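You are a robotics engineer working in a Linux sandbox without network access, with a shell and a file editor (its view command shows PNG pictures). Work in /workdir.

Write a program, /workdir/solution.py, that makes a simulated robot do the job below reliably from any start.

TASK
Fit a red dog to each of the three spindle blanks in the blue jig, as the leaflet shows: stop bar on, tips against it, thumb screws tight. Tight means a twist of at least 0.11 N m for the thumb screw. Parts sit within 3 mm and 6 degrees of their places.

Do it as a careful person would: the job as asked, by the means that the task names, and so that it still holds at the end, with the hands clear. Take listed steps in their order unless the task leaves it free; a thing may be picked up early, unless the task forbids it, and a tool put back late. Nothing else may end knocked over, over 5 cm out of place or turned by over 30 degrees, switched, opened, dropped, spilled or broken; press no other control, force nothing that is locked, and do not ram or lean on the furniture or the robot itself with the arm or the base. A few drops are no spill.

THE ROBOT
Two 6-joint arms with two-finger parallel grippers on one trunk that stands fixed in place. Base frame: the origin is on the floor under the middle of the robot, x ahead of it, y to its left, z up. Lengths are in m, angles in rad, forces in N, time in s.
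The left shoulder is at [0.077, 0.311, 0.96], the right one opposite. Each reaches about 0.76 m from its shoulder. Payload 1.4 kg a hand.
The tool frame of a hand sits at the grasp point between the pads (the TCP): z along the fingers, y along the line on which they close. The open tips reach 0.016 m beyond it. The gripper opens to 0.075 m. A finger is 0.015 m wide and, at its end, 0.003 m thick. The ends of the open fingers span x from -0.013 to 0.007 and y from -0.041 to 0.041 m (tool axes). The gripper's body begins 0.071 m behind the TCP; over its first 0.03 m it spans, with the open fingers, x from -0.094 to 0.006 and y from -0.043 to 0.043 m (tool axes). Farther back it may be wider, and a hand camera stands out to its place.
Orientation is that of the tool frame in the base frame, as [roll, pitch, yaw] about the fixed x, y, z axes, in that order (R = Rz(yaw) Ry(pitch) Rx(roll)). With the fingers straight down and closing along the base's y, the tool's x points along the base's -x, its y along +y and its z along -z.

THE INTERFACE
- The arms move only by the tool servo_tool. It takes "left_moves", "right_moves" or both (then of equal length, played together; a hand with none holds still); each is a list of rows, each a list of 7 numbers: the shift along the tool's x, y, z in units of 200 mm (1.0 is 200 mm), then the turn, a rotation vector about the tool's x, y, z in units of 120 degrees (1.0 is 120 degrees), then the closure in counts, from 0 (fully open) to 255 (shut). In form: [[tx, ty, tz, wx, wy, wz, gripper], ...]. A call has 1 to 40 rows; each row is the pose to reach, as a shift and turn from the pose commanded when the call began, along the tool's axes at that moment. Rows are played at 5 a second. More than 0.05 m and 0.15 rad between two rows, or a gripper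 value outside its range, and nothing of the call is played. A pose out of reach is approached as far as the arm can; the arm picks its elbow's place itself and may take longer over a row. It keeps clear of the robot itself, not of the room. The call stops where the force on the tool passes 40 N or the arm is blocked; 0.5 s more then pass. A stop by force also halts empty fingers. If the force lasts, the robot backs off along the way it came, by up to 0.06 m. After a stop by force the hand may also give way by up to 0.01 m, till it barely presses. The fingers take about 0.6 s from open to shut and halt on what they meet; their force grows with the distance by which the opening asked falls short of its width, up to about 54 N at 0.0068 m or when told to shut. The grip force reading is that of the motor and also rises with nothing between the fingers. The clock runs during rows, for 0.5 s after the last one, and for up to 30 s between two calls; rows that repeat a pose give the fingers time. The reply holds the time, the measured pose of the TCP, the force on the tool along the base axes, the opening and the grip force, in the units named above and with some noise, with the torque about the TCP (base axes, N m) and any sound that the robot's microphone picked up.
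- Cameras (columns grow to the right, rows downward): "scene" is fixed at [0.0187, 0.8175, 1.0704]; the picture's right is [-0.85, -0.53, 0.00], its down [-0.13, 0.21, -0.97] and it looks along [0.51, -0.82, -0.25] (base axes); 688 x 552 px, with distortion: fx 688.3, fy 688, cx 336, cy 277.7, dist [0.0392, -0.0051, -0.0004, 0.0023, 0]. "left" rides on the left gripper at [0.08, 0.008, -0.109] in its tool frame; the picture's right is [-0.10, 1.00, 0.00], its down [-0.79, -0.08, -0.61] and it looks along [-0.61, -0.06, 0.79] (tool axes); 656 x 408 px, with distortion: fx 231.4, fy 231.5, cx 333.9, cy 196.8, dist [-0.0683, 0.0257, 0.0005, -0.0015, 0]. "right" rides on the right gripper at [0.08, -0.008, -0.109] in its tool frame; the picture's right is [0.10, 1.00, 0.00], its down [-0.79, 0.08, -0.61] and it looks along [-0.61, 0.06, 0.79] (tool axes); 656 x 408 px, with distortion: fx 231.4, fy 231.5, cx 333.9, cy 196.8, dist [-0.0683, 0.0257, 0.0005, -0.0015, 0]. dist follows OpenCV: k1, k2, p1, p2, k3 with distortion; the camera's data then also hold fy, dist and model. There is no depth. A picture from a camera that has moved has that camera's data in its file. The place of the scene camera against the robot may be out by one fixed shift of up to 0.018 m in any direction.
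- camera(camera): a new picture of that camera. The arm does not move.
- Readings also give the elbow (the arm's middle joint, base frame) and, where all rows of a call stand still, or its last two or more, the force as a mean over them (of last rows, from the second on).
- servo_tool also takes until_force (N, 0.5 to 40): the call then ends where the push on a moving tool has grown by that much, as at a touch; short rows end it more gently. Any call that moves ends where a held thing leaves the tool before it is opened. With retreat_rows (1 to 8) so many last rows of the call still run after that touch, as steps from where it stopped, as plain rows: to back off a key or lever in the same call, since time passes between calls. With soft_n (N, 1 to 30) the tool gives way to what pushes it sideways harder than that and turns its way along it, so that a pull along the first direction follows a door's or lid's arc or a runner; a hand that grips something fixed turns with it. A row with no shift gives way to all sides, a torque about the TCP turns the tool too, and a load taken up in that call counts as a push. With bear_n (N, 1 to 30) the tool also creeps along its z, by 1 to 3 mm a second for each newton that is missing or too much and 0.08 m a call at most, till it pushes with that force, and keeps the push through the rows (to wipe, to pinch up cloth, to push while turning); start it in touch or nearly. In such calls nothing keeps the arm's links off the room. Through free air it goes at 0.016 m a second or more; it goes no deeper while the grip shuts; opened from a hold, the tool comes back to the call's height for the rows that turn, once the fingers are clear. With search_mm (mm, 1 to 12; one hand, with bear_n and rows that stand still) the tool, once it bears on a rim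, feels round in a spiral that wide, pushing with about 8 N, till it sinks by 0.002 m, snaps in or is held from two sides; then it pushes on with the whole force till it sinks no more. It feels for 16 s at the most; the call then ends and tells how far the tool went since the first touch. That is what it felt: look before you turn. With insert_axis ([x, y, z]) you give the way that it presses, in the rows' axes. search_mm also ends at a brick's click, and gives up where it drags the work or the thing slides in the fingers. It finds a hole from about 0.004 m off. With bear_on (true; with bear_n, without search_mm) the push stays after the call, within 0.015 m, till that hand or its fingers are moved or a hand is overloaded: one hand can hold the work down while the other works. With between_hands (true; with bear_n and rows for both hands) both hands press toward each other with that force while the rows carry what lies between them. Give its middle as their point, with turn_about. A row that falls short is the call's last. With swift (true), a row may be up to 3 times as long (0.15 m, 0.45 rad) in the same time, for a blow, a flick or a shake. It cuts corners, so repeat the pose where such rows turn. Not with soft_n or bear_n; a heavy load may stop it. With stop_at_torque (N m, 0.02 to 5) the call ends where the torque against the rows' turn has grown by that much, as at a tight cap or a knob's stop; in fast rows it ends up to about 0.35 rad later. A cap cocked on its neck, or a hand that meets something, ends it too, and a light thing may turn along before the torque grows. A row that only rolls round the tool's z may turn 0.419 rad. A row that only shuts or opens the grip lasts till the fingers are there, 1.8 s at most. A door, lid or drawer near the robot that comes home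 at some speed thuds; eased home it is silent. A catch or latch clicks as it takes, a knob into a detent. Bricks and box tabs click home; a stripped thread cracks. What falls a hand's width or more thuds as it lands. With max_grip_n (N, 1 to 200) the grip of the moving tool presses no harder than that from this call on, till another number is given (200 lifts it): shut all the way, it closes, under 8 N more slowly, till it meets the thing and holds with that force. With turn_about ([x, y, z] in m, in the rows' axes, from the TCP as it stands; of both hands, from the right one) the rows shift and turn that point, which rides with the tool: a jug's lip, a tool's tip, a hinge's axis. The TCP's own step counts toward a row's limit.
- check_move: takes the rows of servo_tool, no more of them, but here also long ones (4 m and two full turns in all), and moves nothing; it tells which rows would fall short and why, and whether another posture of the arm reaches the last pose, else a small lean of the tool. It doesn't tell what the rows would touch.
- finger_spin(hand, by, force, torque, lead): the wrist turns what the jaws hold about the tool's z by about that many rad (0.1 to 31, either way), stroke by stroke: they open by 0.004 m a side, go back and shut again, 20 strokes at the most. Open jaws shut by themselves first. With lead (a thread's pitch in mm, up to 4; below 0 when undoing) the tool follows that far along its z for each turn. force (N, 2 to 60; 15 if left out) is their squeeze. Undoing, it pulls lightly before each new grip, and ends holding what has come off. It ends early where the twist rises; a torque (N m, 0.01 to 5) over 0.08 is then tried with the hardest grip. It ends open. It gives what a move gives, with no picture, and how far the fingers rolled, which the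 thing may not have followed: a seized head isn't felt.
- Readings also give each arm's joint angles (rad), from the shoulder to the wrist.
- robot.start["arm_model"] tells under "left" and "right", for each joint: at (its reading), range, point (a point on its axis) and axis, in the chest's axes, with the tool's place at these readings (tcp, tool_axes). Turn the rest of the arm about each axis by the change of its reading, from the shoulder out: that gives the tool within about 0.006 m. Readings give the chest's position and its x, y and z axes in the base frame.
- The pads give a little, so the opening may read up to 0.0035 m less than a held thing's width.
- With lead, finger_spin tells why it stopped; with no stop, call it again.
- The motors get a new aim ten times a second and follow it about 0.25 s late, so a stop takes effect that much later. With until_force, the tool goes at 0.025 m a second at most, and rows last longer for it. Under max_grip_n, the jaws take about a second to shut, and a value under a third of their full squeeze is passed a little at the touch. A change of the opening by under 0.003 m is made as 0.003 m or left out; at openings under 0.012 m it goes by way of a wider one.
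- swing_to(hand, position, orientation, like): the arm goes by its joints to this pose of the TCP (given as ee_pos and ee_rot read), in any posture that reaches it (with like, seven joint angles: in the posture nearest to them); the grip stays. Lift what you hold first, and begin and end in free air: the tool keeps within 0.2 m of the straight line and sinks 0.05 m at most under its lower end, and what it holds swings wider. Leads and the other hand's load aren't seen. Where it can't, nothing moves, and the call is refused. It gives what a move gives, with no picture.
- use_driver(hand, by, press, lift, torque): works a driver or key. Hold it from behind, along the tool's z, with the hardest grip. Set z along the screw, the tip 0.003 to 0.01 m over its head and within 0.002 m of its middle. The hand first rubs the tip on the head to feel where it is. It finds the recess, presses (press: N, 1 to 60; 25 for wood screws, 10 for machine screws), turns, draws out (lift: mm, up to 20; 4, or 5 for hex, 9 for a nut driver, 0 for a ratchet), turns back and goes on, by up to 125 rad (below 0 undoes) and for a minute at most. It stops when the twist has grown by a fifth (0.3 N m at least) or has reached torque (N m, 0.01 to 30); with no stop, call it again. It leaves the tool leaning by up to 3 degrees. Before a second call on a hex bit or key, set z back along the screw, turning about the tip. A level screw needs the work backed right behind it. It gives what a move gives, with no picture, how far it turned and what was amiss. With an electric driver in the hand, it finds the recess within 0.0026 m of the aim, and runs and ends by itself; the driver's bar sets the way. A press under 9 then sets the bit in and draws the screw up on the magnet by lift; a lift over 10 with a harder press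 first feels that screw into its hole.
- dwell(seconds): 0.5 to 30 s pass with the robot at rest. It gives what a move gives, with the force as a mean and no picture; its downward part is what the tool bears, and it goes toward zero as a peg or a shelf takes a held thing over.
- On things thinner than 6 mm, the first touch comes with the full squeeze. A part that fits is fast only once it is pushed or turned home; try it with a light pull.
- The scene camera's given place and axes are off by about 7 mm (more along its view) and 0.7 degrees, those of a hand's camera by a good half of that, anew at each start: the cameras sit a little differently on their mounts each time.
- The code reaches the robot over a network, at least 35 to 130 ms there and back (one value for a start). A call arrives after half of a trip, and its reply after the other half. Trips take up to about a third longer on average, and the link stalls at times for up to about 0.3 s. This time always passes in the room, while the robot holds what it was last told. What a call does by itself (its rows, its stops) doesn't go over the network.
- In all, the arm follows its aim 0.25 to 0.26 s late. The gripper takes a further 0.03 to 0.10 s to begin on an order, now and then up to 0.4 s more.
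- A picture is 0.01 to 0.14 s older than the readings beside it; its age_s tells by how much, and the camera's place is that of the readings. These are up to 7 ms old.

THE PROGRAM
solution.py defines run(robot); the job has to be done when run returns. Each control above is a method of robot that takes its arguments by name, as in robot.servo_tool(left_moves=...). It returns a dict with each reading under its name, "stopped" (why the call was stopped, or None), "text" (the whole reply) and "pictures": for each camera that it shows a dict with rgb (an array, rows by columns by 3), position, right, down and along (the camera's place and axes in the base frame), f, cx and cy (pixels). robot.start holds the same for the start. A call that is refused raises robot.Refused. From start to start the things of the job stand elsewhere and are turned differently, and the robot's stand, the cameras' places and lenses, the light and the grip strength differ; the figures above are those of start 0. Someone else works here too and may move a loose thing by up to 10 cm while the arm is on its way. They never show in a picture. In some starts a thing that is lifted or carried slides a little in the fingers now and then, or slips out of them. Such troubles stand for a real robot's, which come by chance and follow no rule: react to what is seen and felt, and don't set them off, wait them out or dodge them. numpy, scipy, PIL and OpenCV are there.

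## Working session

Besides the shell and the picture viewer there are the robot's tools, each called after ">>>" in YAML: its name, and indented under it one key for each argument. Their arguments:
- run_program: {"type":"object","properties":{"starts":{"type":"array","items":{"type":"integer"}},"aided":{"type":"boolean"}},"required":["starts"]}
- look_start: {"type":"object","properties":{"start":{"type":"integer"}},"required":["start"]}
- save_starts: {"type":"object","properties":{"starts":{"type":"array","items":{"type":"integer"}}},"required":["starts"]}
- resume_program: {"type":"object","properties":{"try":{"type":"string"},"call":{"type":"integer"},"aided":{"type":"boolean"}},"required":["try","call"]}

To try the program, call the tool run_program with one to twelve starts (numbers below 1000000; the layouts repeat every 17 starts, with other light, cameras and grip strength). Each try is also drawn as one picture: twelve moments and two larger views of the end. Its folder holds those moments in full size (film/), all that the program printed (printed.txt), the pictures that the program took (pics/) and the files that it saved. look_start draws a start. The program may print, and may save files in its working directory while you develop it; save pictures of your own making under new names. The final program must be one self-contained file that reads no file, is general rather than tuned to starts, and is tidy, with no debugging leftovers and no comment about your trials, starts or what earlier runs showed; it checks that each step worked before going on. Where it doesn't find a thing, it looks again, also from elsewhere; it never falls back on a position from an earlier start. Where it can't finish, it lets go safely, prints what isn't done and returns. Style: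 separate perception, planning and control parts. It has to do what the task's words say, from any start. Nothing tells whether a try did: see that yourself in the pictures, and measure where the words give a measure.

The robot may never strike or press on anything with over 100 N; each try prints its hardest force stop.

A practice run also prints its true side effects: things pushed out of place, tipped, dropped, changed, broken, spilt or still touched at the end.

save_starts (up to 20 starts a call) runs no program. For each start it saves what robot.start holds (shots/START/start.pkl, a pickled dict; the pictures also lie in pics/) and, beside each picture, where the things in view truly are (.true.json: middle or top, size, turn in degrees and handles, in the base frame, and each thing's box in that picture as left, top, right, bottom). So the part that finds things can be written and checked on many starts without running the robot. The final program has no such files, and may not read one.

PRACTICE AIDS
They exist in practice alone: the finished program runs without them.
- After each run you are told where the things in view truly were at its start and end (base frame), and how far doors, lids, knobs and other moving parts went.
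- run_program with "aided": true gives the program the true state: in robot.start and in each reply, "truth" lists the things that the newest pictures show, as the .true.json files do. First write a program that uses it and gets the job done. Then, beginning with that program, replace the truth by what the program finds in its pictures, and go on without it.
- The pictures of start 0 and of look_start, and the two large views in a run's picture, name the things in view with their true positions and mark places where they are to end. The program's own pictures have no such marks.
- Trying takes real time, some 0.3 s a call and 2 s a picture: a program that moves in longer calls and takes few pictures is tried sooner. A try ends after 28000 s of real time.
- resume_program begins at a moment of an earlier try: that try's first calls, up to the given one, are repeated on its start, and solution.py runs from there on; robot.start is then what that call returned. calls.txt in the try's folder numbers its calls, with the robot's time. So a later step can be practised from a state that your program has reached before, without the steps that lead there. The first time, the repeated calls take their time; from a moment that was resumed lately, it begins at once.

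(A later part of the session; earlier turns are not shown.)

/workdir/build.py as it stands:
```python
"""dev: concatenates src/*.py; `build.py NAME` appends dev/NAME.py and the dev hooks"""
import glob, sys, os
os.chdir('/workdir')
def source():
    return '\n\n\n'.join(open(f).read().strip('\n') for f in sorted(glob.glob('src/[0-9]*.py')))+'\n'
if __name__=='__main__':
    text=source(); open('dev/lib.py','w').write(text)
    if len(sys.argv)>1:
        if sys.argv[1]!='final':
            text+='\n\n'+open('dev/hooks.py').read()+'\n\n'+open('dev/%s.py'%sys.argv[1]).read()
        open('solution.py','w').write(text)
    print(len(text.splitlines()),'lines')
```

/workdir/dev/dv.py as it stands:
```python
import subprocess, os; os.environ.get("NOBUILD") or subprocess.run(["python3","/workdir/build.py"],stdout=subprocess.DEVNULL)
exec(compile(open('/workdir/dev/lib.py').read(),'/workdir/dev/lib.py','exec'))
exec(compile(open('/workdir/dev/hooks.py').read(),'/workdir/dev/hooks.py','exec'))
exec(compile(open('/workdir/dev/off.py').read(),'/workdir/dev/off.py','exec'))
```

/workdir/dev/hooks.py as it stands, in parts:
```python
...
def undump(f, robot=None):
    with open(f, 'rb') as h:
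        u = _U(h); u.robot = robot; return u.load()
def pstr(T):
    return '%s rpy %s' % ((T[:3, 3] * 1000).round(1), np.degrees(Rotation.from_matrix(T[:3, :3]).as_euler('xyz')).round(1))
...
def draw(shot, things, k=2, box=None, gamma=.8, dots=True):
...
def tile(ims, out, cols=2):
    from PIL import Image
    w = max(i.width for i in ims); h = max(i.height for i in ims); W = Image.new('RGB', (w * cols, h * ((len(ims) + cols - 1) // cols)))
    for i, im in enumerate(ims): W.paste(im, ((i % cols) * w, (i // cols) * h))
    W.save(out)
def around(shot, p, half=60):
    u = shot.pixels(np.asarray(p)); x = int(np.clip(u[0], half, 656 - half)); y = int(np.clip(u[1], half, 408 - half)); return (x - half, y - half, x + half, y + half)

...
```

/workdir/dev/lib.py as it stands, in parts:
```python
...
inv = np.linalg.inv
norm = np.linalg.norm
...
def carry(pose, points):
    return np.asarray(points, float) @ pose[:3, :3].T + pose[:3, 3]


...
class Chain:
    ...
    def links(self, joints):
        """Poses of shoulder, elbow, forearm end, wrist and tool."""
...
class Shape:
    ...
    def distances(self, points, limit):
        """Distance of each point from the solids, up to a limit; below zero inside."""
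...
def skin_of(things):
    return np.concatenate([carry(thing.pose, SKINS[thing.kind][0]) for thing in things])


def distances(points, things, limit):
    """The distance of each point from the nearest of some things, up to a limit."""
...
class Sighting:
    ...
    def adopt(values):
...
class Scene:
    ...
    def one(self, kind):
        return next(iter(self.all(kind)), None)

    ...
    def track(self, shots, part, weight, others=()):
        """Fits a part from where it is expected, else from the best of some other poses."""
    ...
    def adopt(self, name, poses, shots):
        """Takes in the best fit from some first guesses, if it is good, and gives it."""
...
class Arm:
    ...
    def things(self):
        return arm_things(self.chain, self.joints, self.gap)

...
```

```bash
cd /workdir && cat > /tmp/d4.py <<'EOF'
exec(open('/workdir/dev/dv.py').read())
import glob
def segdist(a, b, c, d):
    t = np.linspace(0, 1, 60)[:, None]; P = a + t * (b - a); Q = c + t * (d - c)
    D = norm(P[:, None] - Q[None], axis=2); i, j = np.unravel_index(D.argmin(), D.shape); return D.min(), t[i, 0], t[j, 0]
for f in [g for n in (258, 270, 281, 295, 301, 313, 323) for g in glob.glob('/workdir/runs/033_start0/ck_%d_*' % n)] + ['/workdir/runs/033_start1/ck_260_setback.pkl']:
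    job = undump(f); L, R = job.arms
    A, B = L.things(), R.things()
    rows = sorted((distances(skin_of([a]), [b], 0.2).min(), a.kind, b.kind) for a in A for b in B)
    print(f[-28:], L.joints, R.joints); print('    ', [(round(d * 1e3), a, b) for d, a, b in rows[:4]])
    def skel(arm):
        s, e, fo, w, t = arm.ideal.links(arm.readings)
        return {'upper': (s[:3, 3], e[:3, 3]), 'fore': (e[:3, 3], fo[:3, 3]), 'wrist': (fo[:3, 3], w[:3, 3]), 'hand': (w[:3, 3], t[:3, 3]), 'cam': (carry(t, [0, 0, -.12]), carry(t, [.08, 0, -.109]))}
    S, T = skel(L), skel(R)
    print('    ', [(round(d[0] * 1e3), a, b, round(d[1], 1), round(d[2], 1)) for d, a, b in sorted((segdist(*S[a], *T[b]), a, b) for a in S for b in T)[:3]])
EOF
python3 /tmp/d4.py
```

```text
33_start0/ck_258_setback.pkl [ 1.03  0.19  1.81  1.03  1.73 -0.61] [ 0.59  1.    1.13  0.39  1.46 -1.07]
     [(74, 'hand', 'forearm'), (89, 'finger+', 'forearm'), (93, 'wrist', 'forearm'), (95, 'wrist', 'upper arm')]
     [(179, 'hand', 'fore', np.float64(0.2), np.float64(0.3)), (180, 'wrist', 'fore', np.float64(1.0), np.float64(0.2)), (189, 'hand', 'upper', np.float64(0.0), np.float64(1.0))]
33_start0/ck_270_setback.pkl [ 1.03  0.19  1.81  1.04  1.72 -0.61] [ 0.59  1.01  1.12  0.38  1.46 -1.08]
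     [(73, 'hand', 'forearm'), (89, 'finger+', 'forearm'), (93, 'wrist', 'forearm'), (95, 'wrist', 'upper arm')]
     [(180, 'hand', 'fore', np.float64(0.2), np.float64(0.3)), (181, 'wrist', 'fore', np.float64(1.0), np.float64(0.2)), (191, 'hand', 'upper', np.float64(0.0), np.float64(1.0))]
33_start0/ck_281_setback.pkl [ 1.03  0.19  1.81  1.03  1.72 -0.62] [ 0.59  1.01  1.13  0.38  1.46 -1.08]
     [(73, 'hand', 'forearm'), (88, 'finger+', 'forearm'), (93, 'wrist', 'forearm'), (95, 'wrist', 'upper arm')]
     [(179, 'hand', 'fore', np.float64(0.2), np.float64(0.3)), (181, 'wrist', 'fore', np.float64(1.0), np.float64(0.2)), (190, 'hand', 'upper', np.float64(0.0), np.float64(1.0))]
33_start0/ck_295_setback.pkl [ 1.03  0.19  1.82  1.03  1.73 -0.62] [ 0.59  1.03  1.14  0.35  1.46 -1.08]
     [(71, 'hand', 'forearm'), (86, 'finger+', 'forearm'), (94, 'hand', 'upper arm'), (96, 'hand', 'wrist')]
     [(180, 'hand', 'fore', np.float64(0.2), np.float64(0.3)), (183, 'wrist', 'fore', np.float64(1.0), np.float64(0.2)), (190, 'hand', 'upper', np.float64(0.0), np.float64(1.0))]
33_start0/ck_301_setback.pkl [ 1.03  0.2   1.83  0.98  1.74 -0.63] [ 0.59  1.02  1.13  0.38  1.46 -1.08]
     [(71, 'hand', 'forearm'), (86, 'finger+', 'forearm'), (91, 'wrist', 'forearm'), (92, 'forearm', 'upper arm')]
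     [(175, 'hand', 'fore', np.float64(0.2), np.float64(0.3)), (176, 'wrist', 'fore', np.float64(1.0), np.float64(0.2)), (186, 'hand', 'upper', np.float64(0.0), np.float64(1.0))]
33_start0/ck_313_setback.pkl [ 1.03  0.21  1.83  0.96  1.76 -0.64] [ 0.59  0.98  1.13  0.37  1.46 -1.08]
     [(74, 'hand', 'forearm'), (87, 'forearm', 'upper arm'), (89, 'wrist', 'forearm'), (92, 'forearm', 'forearm')]
     [(171, 'hand', 'fore', np.float64(0.1), np.float64(0.3)), (172, 'wrist', 'fore', np.float64(1.0), np.float64(0.3)), (185, 'hand', 'upper', np.float64(0.0), np.float64(1.0))]
33_start0/ck_323_setback.pkl [ 1.03  0.21  1.83  0.98  1.75 -0.63] [ 0.59  1.    1.13  0.38  1.46 -1.08]
     [(76, 'hand', 'forearm'), (90, 'forearm', 'upper arm'), (90, 'wrist', 'forearm'), (93, 'finger+', 'forearm')]
     [(174, 'hand', 'fore', np.float64(0.1), np.float64(0.3)), (175, 'wrist', 'fore', np.float64(1.0), np.float64(0.2)), (186, 'hand', 'upper', np.float64(0.0), np.float64(1.0))]
33_start1/ck_260_setback.pkl [ 1.04  0.4   1.73  0.66  1.87 -0.62] [ 0.46  0.91  1.21  0.53  1.48 -1.14]
     [(71, 'hand', 'forearm'), (85, 'forearm', 'forearm'), (87, 'finger+', 'forearm'), (89, 'forearm', 'upper arm')]
     [(152, 'hand', 'fore', np.float64(0.0), np.float64(0.4)), (152, 'wrist', 'fore', np.float64(1.0), np.float64(0.4)), (174, 'fore', 'fore', np.float64(1.0), np.float64(0.3))]
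```

```bash
cd /workdir && grep -v -e stroke -e depth runs/033_start2/printed.txt | awk '/checkpoint 516/,/checkpoint 1036/' | cut -c1-170; ls runs/033_start2/pics | tail -5; grep -n "camera" runs/033_start2/calls.txt | awk -F'[: ]+' '$2>1020 && $2<1030' | head
```

```text
checkpoint 516 near_blank clock 941.4 cpu 211
#524 adopt screw 0.6074 298 [540.   83.6 761.1] rpy [-3.3 67.9  0.2]
#524 plan left 0.8236 False [-10.7   0.    3. ] rpy [180.  84. 180.] (0.43 1.05 1.11 0.68 1.71 0.49)
#541 approach rot [-0.2  -0.14 -0.15] mm [ 0.62 -2.15 -0.64]
#542 gap 0.0156 0.0218 rot [-0.09 -0.08 -0.22] mm [ 0.62 -2.15 -0.68]
far thumb screw: the jaws did not meet the screw as planned
checkpoint 543 setback clock 993.7 cpu 224
#554 adopt screw 0.5755 351 [536.1  86.2 761.9] rpy [  9.8  85.3 -54.4]
far thumb screw: there is no way to grip the screw
checkpoint 554 setback clock 1014.2 cpu 331
#563 adopt screw 0.7047 342 [535.3  84.8 761.1] rpy [ 29.5  88.  -41.7]
far thumb screw: there is no way to grip the screw
checkpoint 563 setback clock 1062.3 cpu 435
#573 adopt screw 0.8149 308 [493.  -14.6 745.7] rpy [-177.7   -0.3 -180. ]
#573 plan left 2.359 False [  7.2   0.  -30.1] rpy [  0. -54.   0.] (0.82 0.93 1.52 0.17 2.37 0.92)
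#581 approach rot [0.02 0.28 0.2 ] mm [ 0.34  1.33 -0.57]
#582 gap 0.0043 0.005 rot [-0.02  0.15  0.23] mm [ 0.65  1.63 -0.53]
#584 hold ((0.88 153) (0.77 164) (0.82 157) (0.77 147)) rot [ 0.    0.07 -0.  ] mm [ 0.26  0.02 -0.37]
#584 aside
#596 adopt screw 0.7717 368 [535.3  84.9 761.2] rpy [ 35.6  88.3 -35.5]
far thumb screw: there is no way to grip the screw
checkpoint 596 setback clock 1173.1 cpu 526
#605 adopt screw 0.7892 332 [339.2  80.1 751.5] rpy [-1.6 88.8 42.1]
#605 plan left 0.8221 True [-7.2  0.   5.5] rpy [180.  60. 180.] (0.35 0.9 1.67 0.82 1.12 1.06)
#612 approach rot [0.21 0.09 0.46] mm [0.46 1.3  0.57]
#613 gap 0.0206 0.0218 rot [0.21 0.09 0.46] mm [0.66 1.29 0.57]
#615 hold ((0.89 131) (0.84 106) (0.86 136) (0.87 124)) rot [-0.3  -1.16  0.49] mm [ 0.46  0.18 -0.35]
#626 tip miss [ 0.66  0.52 -0.59] [-0.81  0.58  0.  ] (0.61 0.96 1.43 -0.42 1.53 -0.05)
#634 tip miss [-1.26  0.77 -3.58] [-0.81  0.58  0.  ] (0.61 0.96 1.45 -0.45 1.53 -0.04)
#640 confirm screw True rot [-0.64 -2.29 -0.  ] mm [-0.09  0.37  0.03]
checkpoint 799 far_thumb_screw clock 1587.3 cpu 545
#807 adopt screw 0.7396 338 [535.3  84.9 760.7] rpy [92.5 89.  21.3]
#807 adopt screw 0.7291 251 [423.2 157.5 749.7] rpy [-179.2   84.6  119.7]
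middle thumb screw: there is no way to grip the screw
checkpoint 807 setback clock 1609.1 cpu 641
#816 adopt screw 0.7328 363 [423.3 156.3 751.2] rpy [ 14.5  89.2 -40.3]
#816 plan left 1.71 True [-7.8  0.   4.7] rpy [180.  66. 180.] (0.5 1.29 0.84 1.4 1.74 -0.42)
#833 approach rot [ 0.   -0.08 -0.15] mm [-0.26 -1.26  6.08]
#834 gap 0.0207 0.0218 rot [ 0.   -0.07 -0.15] mm [-0.28 -1.57  5.98]
   [#835 servo_tool: left hand out of reach, approached as far as the arm can: row 3 (row 3: joint 4 at its end (1 is at the shoulder); short by 0.007 m and 0.0 rad)]
middle thumb screw: the left arm was stopped
checkpoint 836 setback clock 1681.3 cpu 645
   [#838 servo_tool: left hand out of reach, approached as far as the arm can: row 3 (row 3: joint 4 at its end (1 is at the shoulder); short by 0.006 m and 0.0 rad)]
#840 aside
#853 adopt screw 0.03266 276 [ 363.6 -103.6  756.4] rpy [  -0.4   71.5 -165. ]
#853 adopt screw 0.7468 387 [ 401.2 -104.1  751.1] rpy [-153.9   89.7  -83.8]
middle thumb screw: the screw is not where it was
checkpoint 853 setback clock 1727.8 cpu 659
#863 adopt screw 0.8162 359 [535.4  85.1 761.1] rpy [80.1 89.   9.2]
middle thumb screw: there is no way to grip the screw
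checkpoint 863 setback clock 1749.2 cpu 779
#873 adopt screw 0.7514 370 [ 400.4 -104.1  751.7] rpy [-2.4 88.8 68.6]
#873 plan right 1.394 True [-9.3  0.   6.2] rpy [180.  66. 180.] (0.7 1.18 1.04 1.24 1.85 -0.47)
#882 approach rot [-0.07  0.06 -0.4 ] mm [ 1.01 -0.76  0.42]
#883 gap 0.0206 0.0218 rot [-0.07  0.06 -0.4 ] mm [ 1.01 -0.76  0.52]
#885 hold ((0.83 133) (0.82 108) (0.84 135) (0.72 116)) rot [-0.14 -7.42  0.22] mm [ 0.56  0.4  -1.91]
#896 tip miss [-0.26 -0.06 -4.4 ] [-0.91 -0.41  0.  ] (0.16 0.74 1.84 -0.35 0.55 -0.67)
#902 confirm screw True rot [ 0.35 -0.51  0.  ] mm [-0.31 -0.52 -0.27]
checkpoint 1019 middle_thumb_screw clock 2142.9 cpu 808
#1027 adopt screw 0.7443 348 [535.   84.8 760.8] rpy [78.5 89.   6.9]
near thumb screw: there is no way to grip the screw
checkpoint 1027 setback clock 2166.7 cpu 929
#1036 adopt screw 0.7368 342 [534.8  84.6 761. ] rpy [  3.1  89.  -69. ]
near thumb screw: there is no way to grip the screw
checkpoint 1036 setback clock 2212.3 cpu 1039
983_right.png
989_right.json
989_right.png
995_right.json
995_right.png
1024:1024 2156.0 s camera
1027:1027 2166.8 s camera
```

```bash
cd /workdir && cat > /tmp/d5.py <<'EOF'
exec(open('/workdir/dev/dv.py').read())
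import glob
ims = []
for n in (524, 554):
    f = sorted(glob.glob('/workdir/runs/033_start2/adopt_%d_*' % n))[0]
    scene, (name, poses, shots), kw = undump(f)
    p = scene.adopt(name, poses, shots); print(pstr(inv(scene.one('dog board').pose) @ p.pose), (inv(scene.one('dog board').pose) @ p.pose)[:3, 2])
    for s in shots: ims.append(draw(s, scene.things, 3, around(s, p.middle, 75)))
f = sorted(glob.glob('/workdir/runs/033_start2/tr_5[23]*.pkl'))
for g in f[:2]:
    scene, shots, p, a, k = undump(g); scene.track(shots, p, *a, **k); ims.append(draw(shots[0], scene.things, 3, around(shots[0], p.middle, 75)))
tile(ims, '/tmp/a.png', 3)
EOF
python3 /tmp/d5.py
```

```text
[ 44.6 -38.8  21.1] rpy [-3.3 67.8 86. ] [0.01 0.93 0.38]
[ 41.9 -41.9  21.9] rpy [10.1 85.3 31.8] [0.93 0.37 0.08]
```

View /tmp/a.png

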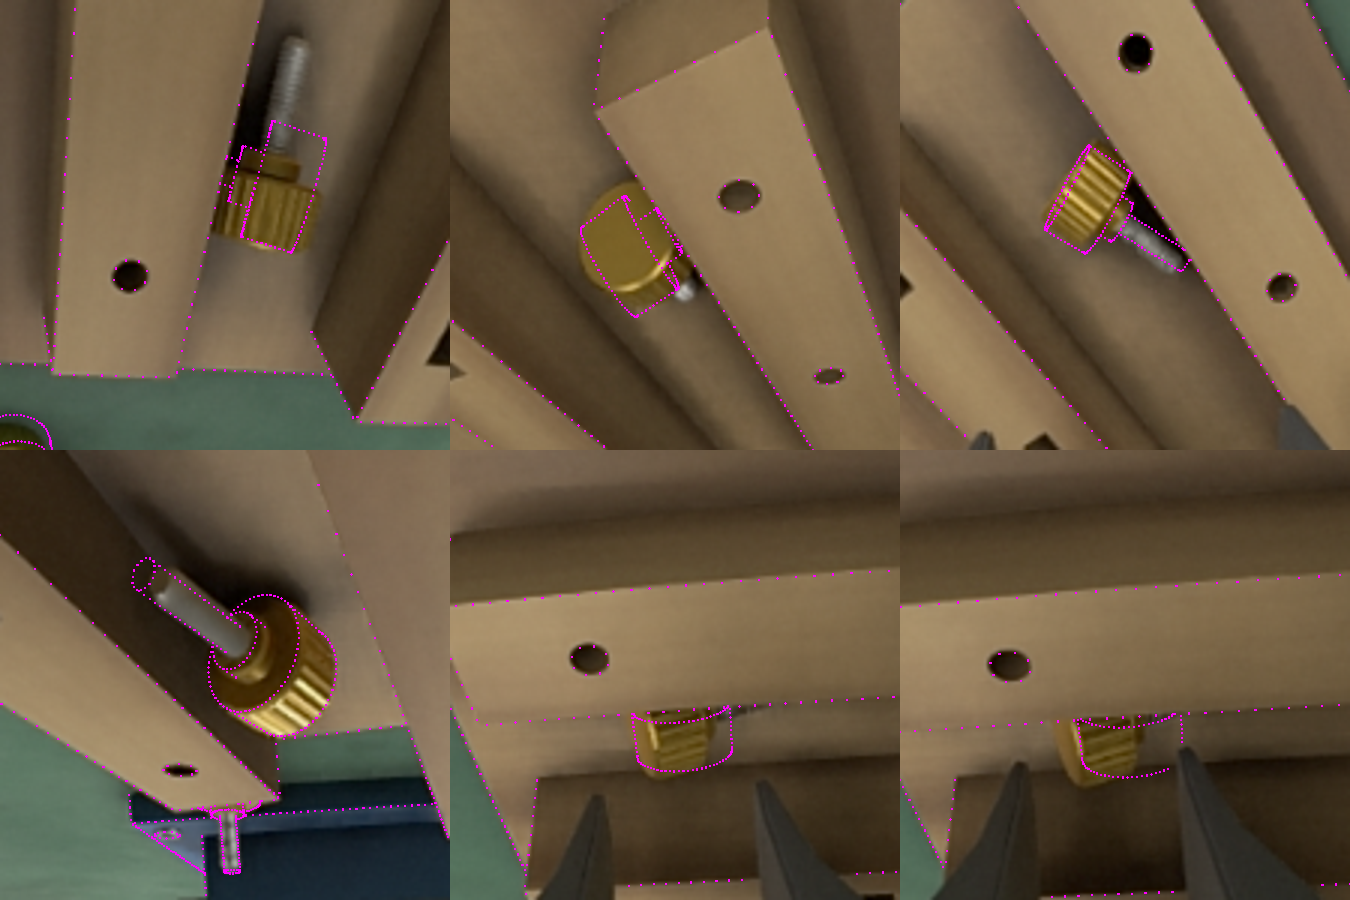

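```bash
cd /workdir && awk '/checkpoint 64/,/checkpoint 166/' runs/033_start2/printed.txt | cut -c1-170; echo; grep -v -e stroke -e depth runs/033_start3/printed.txt | awk '/checkpoint 364/,/checkpoint 860/' | cut -c1-170; echo;  grep -v -e stroke -e depth runs/033_start1/printed.txt | awk '/far_thumb/,/checkpoint 897/' | cut -c1-170; grep -h -e pushed -e short -e slid runs/033_start[123]/printed.txt | head -24
```

```text
checkpoint 64 finding_the_things clock 127.5 cpu 61
#71 adopt bar 0.9947 564 [699.4 165.1 759.2] rpy [ 6.2  1.3 80.3]
#71 plan left 3.031 True [-0.  44.8 11.5] rpy [-180.   48.   90.] (0.21 1.09 1.16 0.18 1.58 0.05)
stop bar: the bar is not where it was
checkpoint 74 setback clock 181.1 cpu 69
#84 adopt bar 0.9892 555 [699.  166.1 759.1] rpy [ 6.2  0.8 80.3]
#84 plan left 3.933 True [-0.  24.8 11.5] rpy [-180.   48.   90.] (0.25 1.21 0.92 0.32 1.76 0.21)
#101 approach rot [ 0.04  0.66 -0.2 ] mm [-2.43 -1.5  -2.61]
#102 gap 0.0155 0.016 rot [-0.13  0.65 -0.35] mm [-2.35 -1.9  -2.57]
#104 hold ((0.89 94) (0.91 95) (1 31) (0.86 29)) rot [-1.12 -0.5  -0.42] mm [0.82 0.19 0.8 ]
#114 bar miss [ 0.83 -3.48  0.54]
#120 bar miss [-0.35  0.67 -1.99]
#126 bar miss [ 0.38  0.93 -1.42]
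#132 bar miss [-0.83  0.46 -1.03]
#138 bar miss [ 0.41  0.47 -1.33]
stop bar: the bar does not go on the pins
checkpoint 138 setback clock 265.1 cpu 82
#141 hold ((0.92 88) (0.85 60) (0.51 195) (0.85 27)) rot [ 0.76 -0.01 -0.8 ] mm [ 0.25 -0.14  0.76]
#142 hold ((0.9 89) (0.86 59) (0.52 199) (0.85 27)) rot [ 0.1   0.02 -0.04] mm [-0.04 -0.06  0.13]
#154 bar miss [-0.58 -0.22 -1.23]
#160 bar miss [-0.31  0.71 -4.22]
#166 confirm bar True rot [ 0.25 -0.14  0.05] mm [-0.43 -0.16  0.18]
checkpoint 166 stop_bar clock 299.5 cpu 86

checkpoint 364 near_blank clock 704.9 cpu 183
#372 adopt screw 0.7507 377 [340.2 125.2 752.6] rpy [  4.2  89.3 173. ]
#372 plan right 0.7389 True [-5.8  0.   3.9] rpy [180.  60. 180.] (1.23 1.09 1.26 0.72 2.06 -1.73)
#390 approach rot [ 0.23 -0.21  0.13] mm [-1.35  1.63  1.19]
#391 gap 0.0207 0.0218 rot [ 0.09 -0.2   0.1 ] mm [-1.45  1.04  1.12]
#393 hold ((0.96 134) (0.75 128) (0.87 137) (0.74 101)) rot [-0.58 -2.47  0.92] mm [-0.76 -0.46 -0.79]
#404 tip miss [0.95 3.52 1.01] [-0.84 -0.54  0.  ] (0.44 0.92 1.42 -0.2 0.97 -0.4)
#412 tip miss [ 0.2   1.91 -1.86] [-0.84 -0.54  0.  ] (0.43 0.92 1.47 -0.29 0.96 -0.39)
#420 tip miss [-1.35 -1.17 -3.82] [-0.3  -0.95  0.  ] (0.4 0.95 1.46 -0.34 0.89 -0.3)
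#426 confirm screw True rot [-1.   -1.07  0.  ] mm [ 0.23 -0.34 -0.1 ]
checkpoint 573 far_thumb_screw clock 1128.3 cpu 222
#580 adopt screw 0.7842 329 [420.8 265.8 762.6] rpy [ -6.2  68.4 -89.8]
#580 plan left 3.724 False [ 13.1   0.  -16.3] rpy [180. -78. 180.] (-0.15 0.75 1.76 0.8 1.41 1.48)
#597 approach rot [-0.14 -0.37  0.09] mm [2.25 0.88 3.26]
#598 gap 0.0042 0.005 rot [-0.15 -0.26  0.07] mm [2.16 0.88 3.36]
#600 hold ((0.93 95) (0.94 94) (0.88 96) (0.67 64)) rot [-0.05 -0.65 -0.24] mm [ 0.43 -0.02 -0.53]
#600 aside
#612 adopt screw 0.7386 354 [336.4  62.4 751.4] rpy [  -1.4   88.8 -137.8]
#612 plan left 0.8863 True [-5.4  0.   4.5] rpy [180.  54. 180.] (1.08 0.88 1.78 0.66 2.14 -1.25)
#629 approach rot [ 0.47  0.05 -0.09] mm [-0.17  0.52  3.79]
#630 gap 0.0207 0.0218 rot [ 0.56 -0.03 -0.21] mm [-0.17  0.22  3.89]
#632 hold ((0.89 128) (0.84 129) (0.85 129) (0.86 136)) rot [-0.54  0.34  0.75] mm [ 0.06 -0.26  0.2 ]
#643 tip miss [ 0.9  -4.34 -5.48] [-0.88  0.48  0.  ] (0.33 0.69 1.81 -0.23 0.9 -0.51)
#651 tip miss [ 1.66 -5.15 -5.73] [-0.88  0.48  0.  ] (0.32 0.68 1.91 -0.42 0.88 -0.48)
#659 tip miss [-1.33  1.81 -0.35] [-0.98 -0.2   0.  ] (0.36 0.63 1.82 -0.16 0.99 -0.6)
#667 tip miss [ 1.44 -1.67  1.3 ] [-0.36  0.93  0.  ] (0.3 0.67 1.85 -0.29 0.86 -0.49)
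#675 tip miss [0.79 5.28 1.01] [-0.88  0.48  0.  ] (0.32 0.64 1.87 -0.26 0.93 -0.55)
middle thumb screw: the screw does not find its hole
checkpoint 676 setback clock 1309.8 cpu 286
#679 hold ((0.8 132) (0.79 132) (0.76 136) (0.63 125)) rot [-0.    0.17  0.  ] mm [0.44 0.21 0.45]
#680 hold ((0.78 130) (0.86 134) (0.8 137) (0.66 126)) rot [-0.52 -0.03  0.73] mm [-0.07  0.5   0.11]
#681 aside
#694 adopt screw 0.635 312 [336.5  62.7 751.2] rpy [   2.3   89.3 -132.3]
#694 plan left 1.062 True [8.  0.  4.4] rpy [180. -54. 180.] (0.88 0.68 1.88 0.65 2.16 1.69)
#705 approach rot [ 0.13 -0.05  0.04] mm [1.15 0.58 0.48]
#706 gap 0.0207 0.0218 rot [0.25 0.09 0.05] mm [0.67 0.97 0.59]
#708 hold ((0.89 55) (1 37) (0.84 55) (0.92 51)) rot [ 0.35 -5.72  0.53] mm [ 0.46 -0.08 -0.26]
#719 tip miss [-1.62  0.41 -0.51] [-0.88  0.48  0.  ] (0.17 1.13 1.19 0.61 0.48 1.71)
#727 tip miss [-0.67  2.06 -6.02] [-0.88  0.48  0.  ] (0.17 1.13 1.21 0.57 0.5 1.7)
#733 confirm screw True rot [ 2.33 -0.94 -0.  ] mm [ 0.4  -0.33 -0.45]
checkpoint 860 middle_thumb_screw clock 1685.1 cpu 310

checkpoint 649 far_thumb_screw clock 1230.5 cpu 258
#657 adopt screw 0.8148 359 [413.9 150.3 751.1] rpy [  5.4  88.8 176.9]
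#657 plan right 1.742 True [6.9 0.  5.9] rpy [180. -42. 180.] (1.06 1.22 0.92 0.66 2.31 1.08)
#675 approach rot [ 0.4  -0.9  -0.97] mm [ 1.68  6.12 12.72]
#676 gap 0 0.0218 rot [ 0.75 -2.16 -1.33] mm [ 5.3   8.42 20.49]
middle thumb screw: the jaws did not meet the screw as planned
checkpoint 677 setback clock 1276.9 cpu 262
#688 adopt screw 0.001649 359 [411.5 154.8 748.1] rpy [177.1  84.8 105.7]
#688 adopt screw 0.775 120 [451.1 187.8 751.8] rpy [  7.2  70.2 105. ]
middle thumb screw: the screw is not where it was
checkpoint 688 setback clock 1297.4 cpu 265
#697 adopt screw 0.7368 342 [450.3 188.5 752.9] rpy [-5.1 70.3 90. ]
#697 plan left 1.293 True [-6.9  0.   8.7] rpy [180.  48. 180.] (0.01 0.68 2.05 0.18 1.2 1.59)
#704 approach rot [-0.06  0.2   0.09] mm [-0.5   0.86  0.43]
#705 gap 0.0206 0.0218 rot [-0.08  0.1   0.13] mm [-0.21  0.76  0.54]
#707 hold ((0.87 129) (0.92 130) (0.89 129) (0.9 126)) rot [ 0.34  2.5  -0.45] mm [-2.17 -0.38  1.86]
#707 aside
#719 adopt screw 0.8078 359 [419.3 324.7 751.7] rpy [-153.1   89.9  -65.1]
#719 plan left 0.8314 True [-5.4  0.   4.5] rpy [180.  54. 180.] (-0.42 0.98 1.6 0.88 1.02 1.03)
#736 approach rot [-0.4  -0.1   0.33] mm [ 0.28 -0.17  1.52]
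#737 gap 0.0206 0.0218 rot [-0.45 -0.09  0.21] mm [ 0.57 -0.29  1.62]
#739 hold ((0.89 125) (0.88 125) (0.89 121) (0.86 134)) rot [-0.33 -1.61  0.44] mm [-0.53  0.31  0.17]
#750 tip miss [-0.67 -0.81 -3.9 ] [-0.83  0.55  0.  ] (0.45 0.76 1.7 -0.25 0.99 -0.44)
#756 confirm screw True rot [-1.31 -1.2   0.  ] mm [ 0.04 -0.51 -0.14]
checkpoint 897 middle_thumb_screw clock 1716.7 cpu 293
#253 slid rot [ 0.81 -0.09  0.63] mm [-1.37  5.78  0.1 ] [ 0.  -1.5  0.9]
   [#259 servo_tool: left hand out of reach, approached as far as the arm can: row 4 (row 4: the arm would meet the other arm; short by 0.03 m and 0.07 rad)]
#274 pushed rot [-0.96 -0.14 -1.01] mm [-3.45  3.68  6.74] [-2.2 -1.1  0. ]
#282 short -0.00025
#318 slid rot [-0.   -0.45 -0.22] mm [-1.94  3.82  1.06] [-1.  -0.9 -0.1]
#329 pushed rot [-1.14  0.44 -0.84] mm [-3.6   3.48  6.7 ] [-1.6 -2.   1. ]
#337 short -0.00075
#373 slid rot [ 0.78 -0.74 -0.07] mm [-0.53  7.7   0.38] [-1.  -2.2 -0.1]
#384 pushed rot [-0.68  0.04 -0.99] mm [-3.07  3.94  5.87] [-1.6 -2.4  0.7]
#392 short -0.0005
#387 slid rot [0.76 0.6  0.4 ] mm [-0.59  2.89 -0.89] [-1.5 -3.   1.2]
#398 pushed rot [-0.66  0.45 -0.72] mm [ 0.11  1.46 -0.03] [-1.3 -2.   1. ]
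#406 short -0.0005
#442 slid rot [ 0.65 -0.18  0.39] mm [-0.94  4.77  0.34] [-1.5 -1.8  0.6]
#453 pushed rot [-0.63  0.62 -0.75] mm [-1.47  1.28 -0.55] [-0.9 -1.9  1. ]
#461 short -0.00025
#497 slid rot [ 0.25 -0.22  0.19] mm [-0.71  2.94 -0.21] [-1.3 -1.9  2.1]
#508 pushed rot [-0.92  0.57 -0.17] mm [-1.13  1.81 -0.59] [-1.7 -2.7  0.2]
#516 short -0.001
   [#835 servo_tool: left hand out of reach, approached as far as the arm can: row 3 (row 3: joint 4 at its end (1 is at the shoulder); short by 0.007 m and 0.0 rad)]
   [#838 servo_tool: left hand out of reach, approached as far as the arm can: row 3 (row 3: joint 4 at its end (1 is at the shoulder); short by 0.006 m and 0.0 rad)]
#251 slid rot [0.64 0.37 0.45] mm [-1.4   3.78 -0.35] [-1.8 -2.1  0.7]
#262 pushed rot [-0.76  0.53 -0.67] mm [-0.33  2.15  0.7 ] [-1.7 -2.1  0.5]
#270 short -0.0005
```

```bash
cd /workdir; ls; wc -l src/*.py; ls dev; ls runs | tail -20
```

```text
backup
build.py
data
dev
dump_truth.py
par.sh
pics
runs
shots
solution.py
src
start0
    29 src/00_head.py
   144 src/10_geometry.py
   393 src/20_models.py
   275 src/30_vision.py
   116 src/35_calibration.py
   327 src/40_scene.py
   123 src/50_paths.py
   403 src/55_grips.py
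   184 src/60_control.py
   114 src/70_cell.py
   191 src/75_handling.py
   178 src/80_fitting.py
   128 src/90_job.py
  2605 total
__pycache__
cam.py
dv.py
ed.py
explore.py
fitblank.py
fitdog.py
fitfing.py
fitjig.py
hooks.py
jigs.pkl
kin.py
kinerr.py
kp.py
lib.py
load.py
models0.py
mont.py
off.py
resume.txt
summ.py
t1.py
t10.py
t11.py
t12.py
t13.py
t14.py
t15.py
t2.py
t3.py
t4.py
t5.py
t6.py
t7.py
t8.py
t9.py
vis0.py
x_all.py
x_bar.py
x_ctl.py
x_ctl2.py
x_dog.py
x_id.py
x_ins.py
x_kick.py
x_rad.py
x_scr.py
x_scr2.py
x_scr3.py
x_settle.py
x_survey.py
zoom.py
019_start0
020_start0
021_start0
022_start0
023_start0
024_start0
025_start0
026_start0
026_start5
027_start5
028_start5
029_start5
030_start0
030_start5
031_start5
032_start5
033_start0
033_start1
033_start2
033_start3
```

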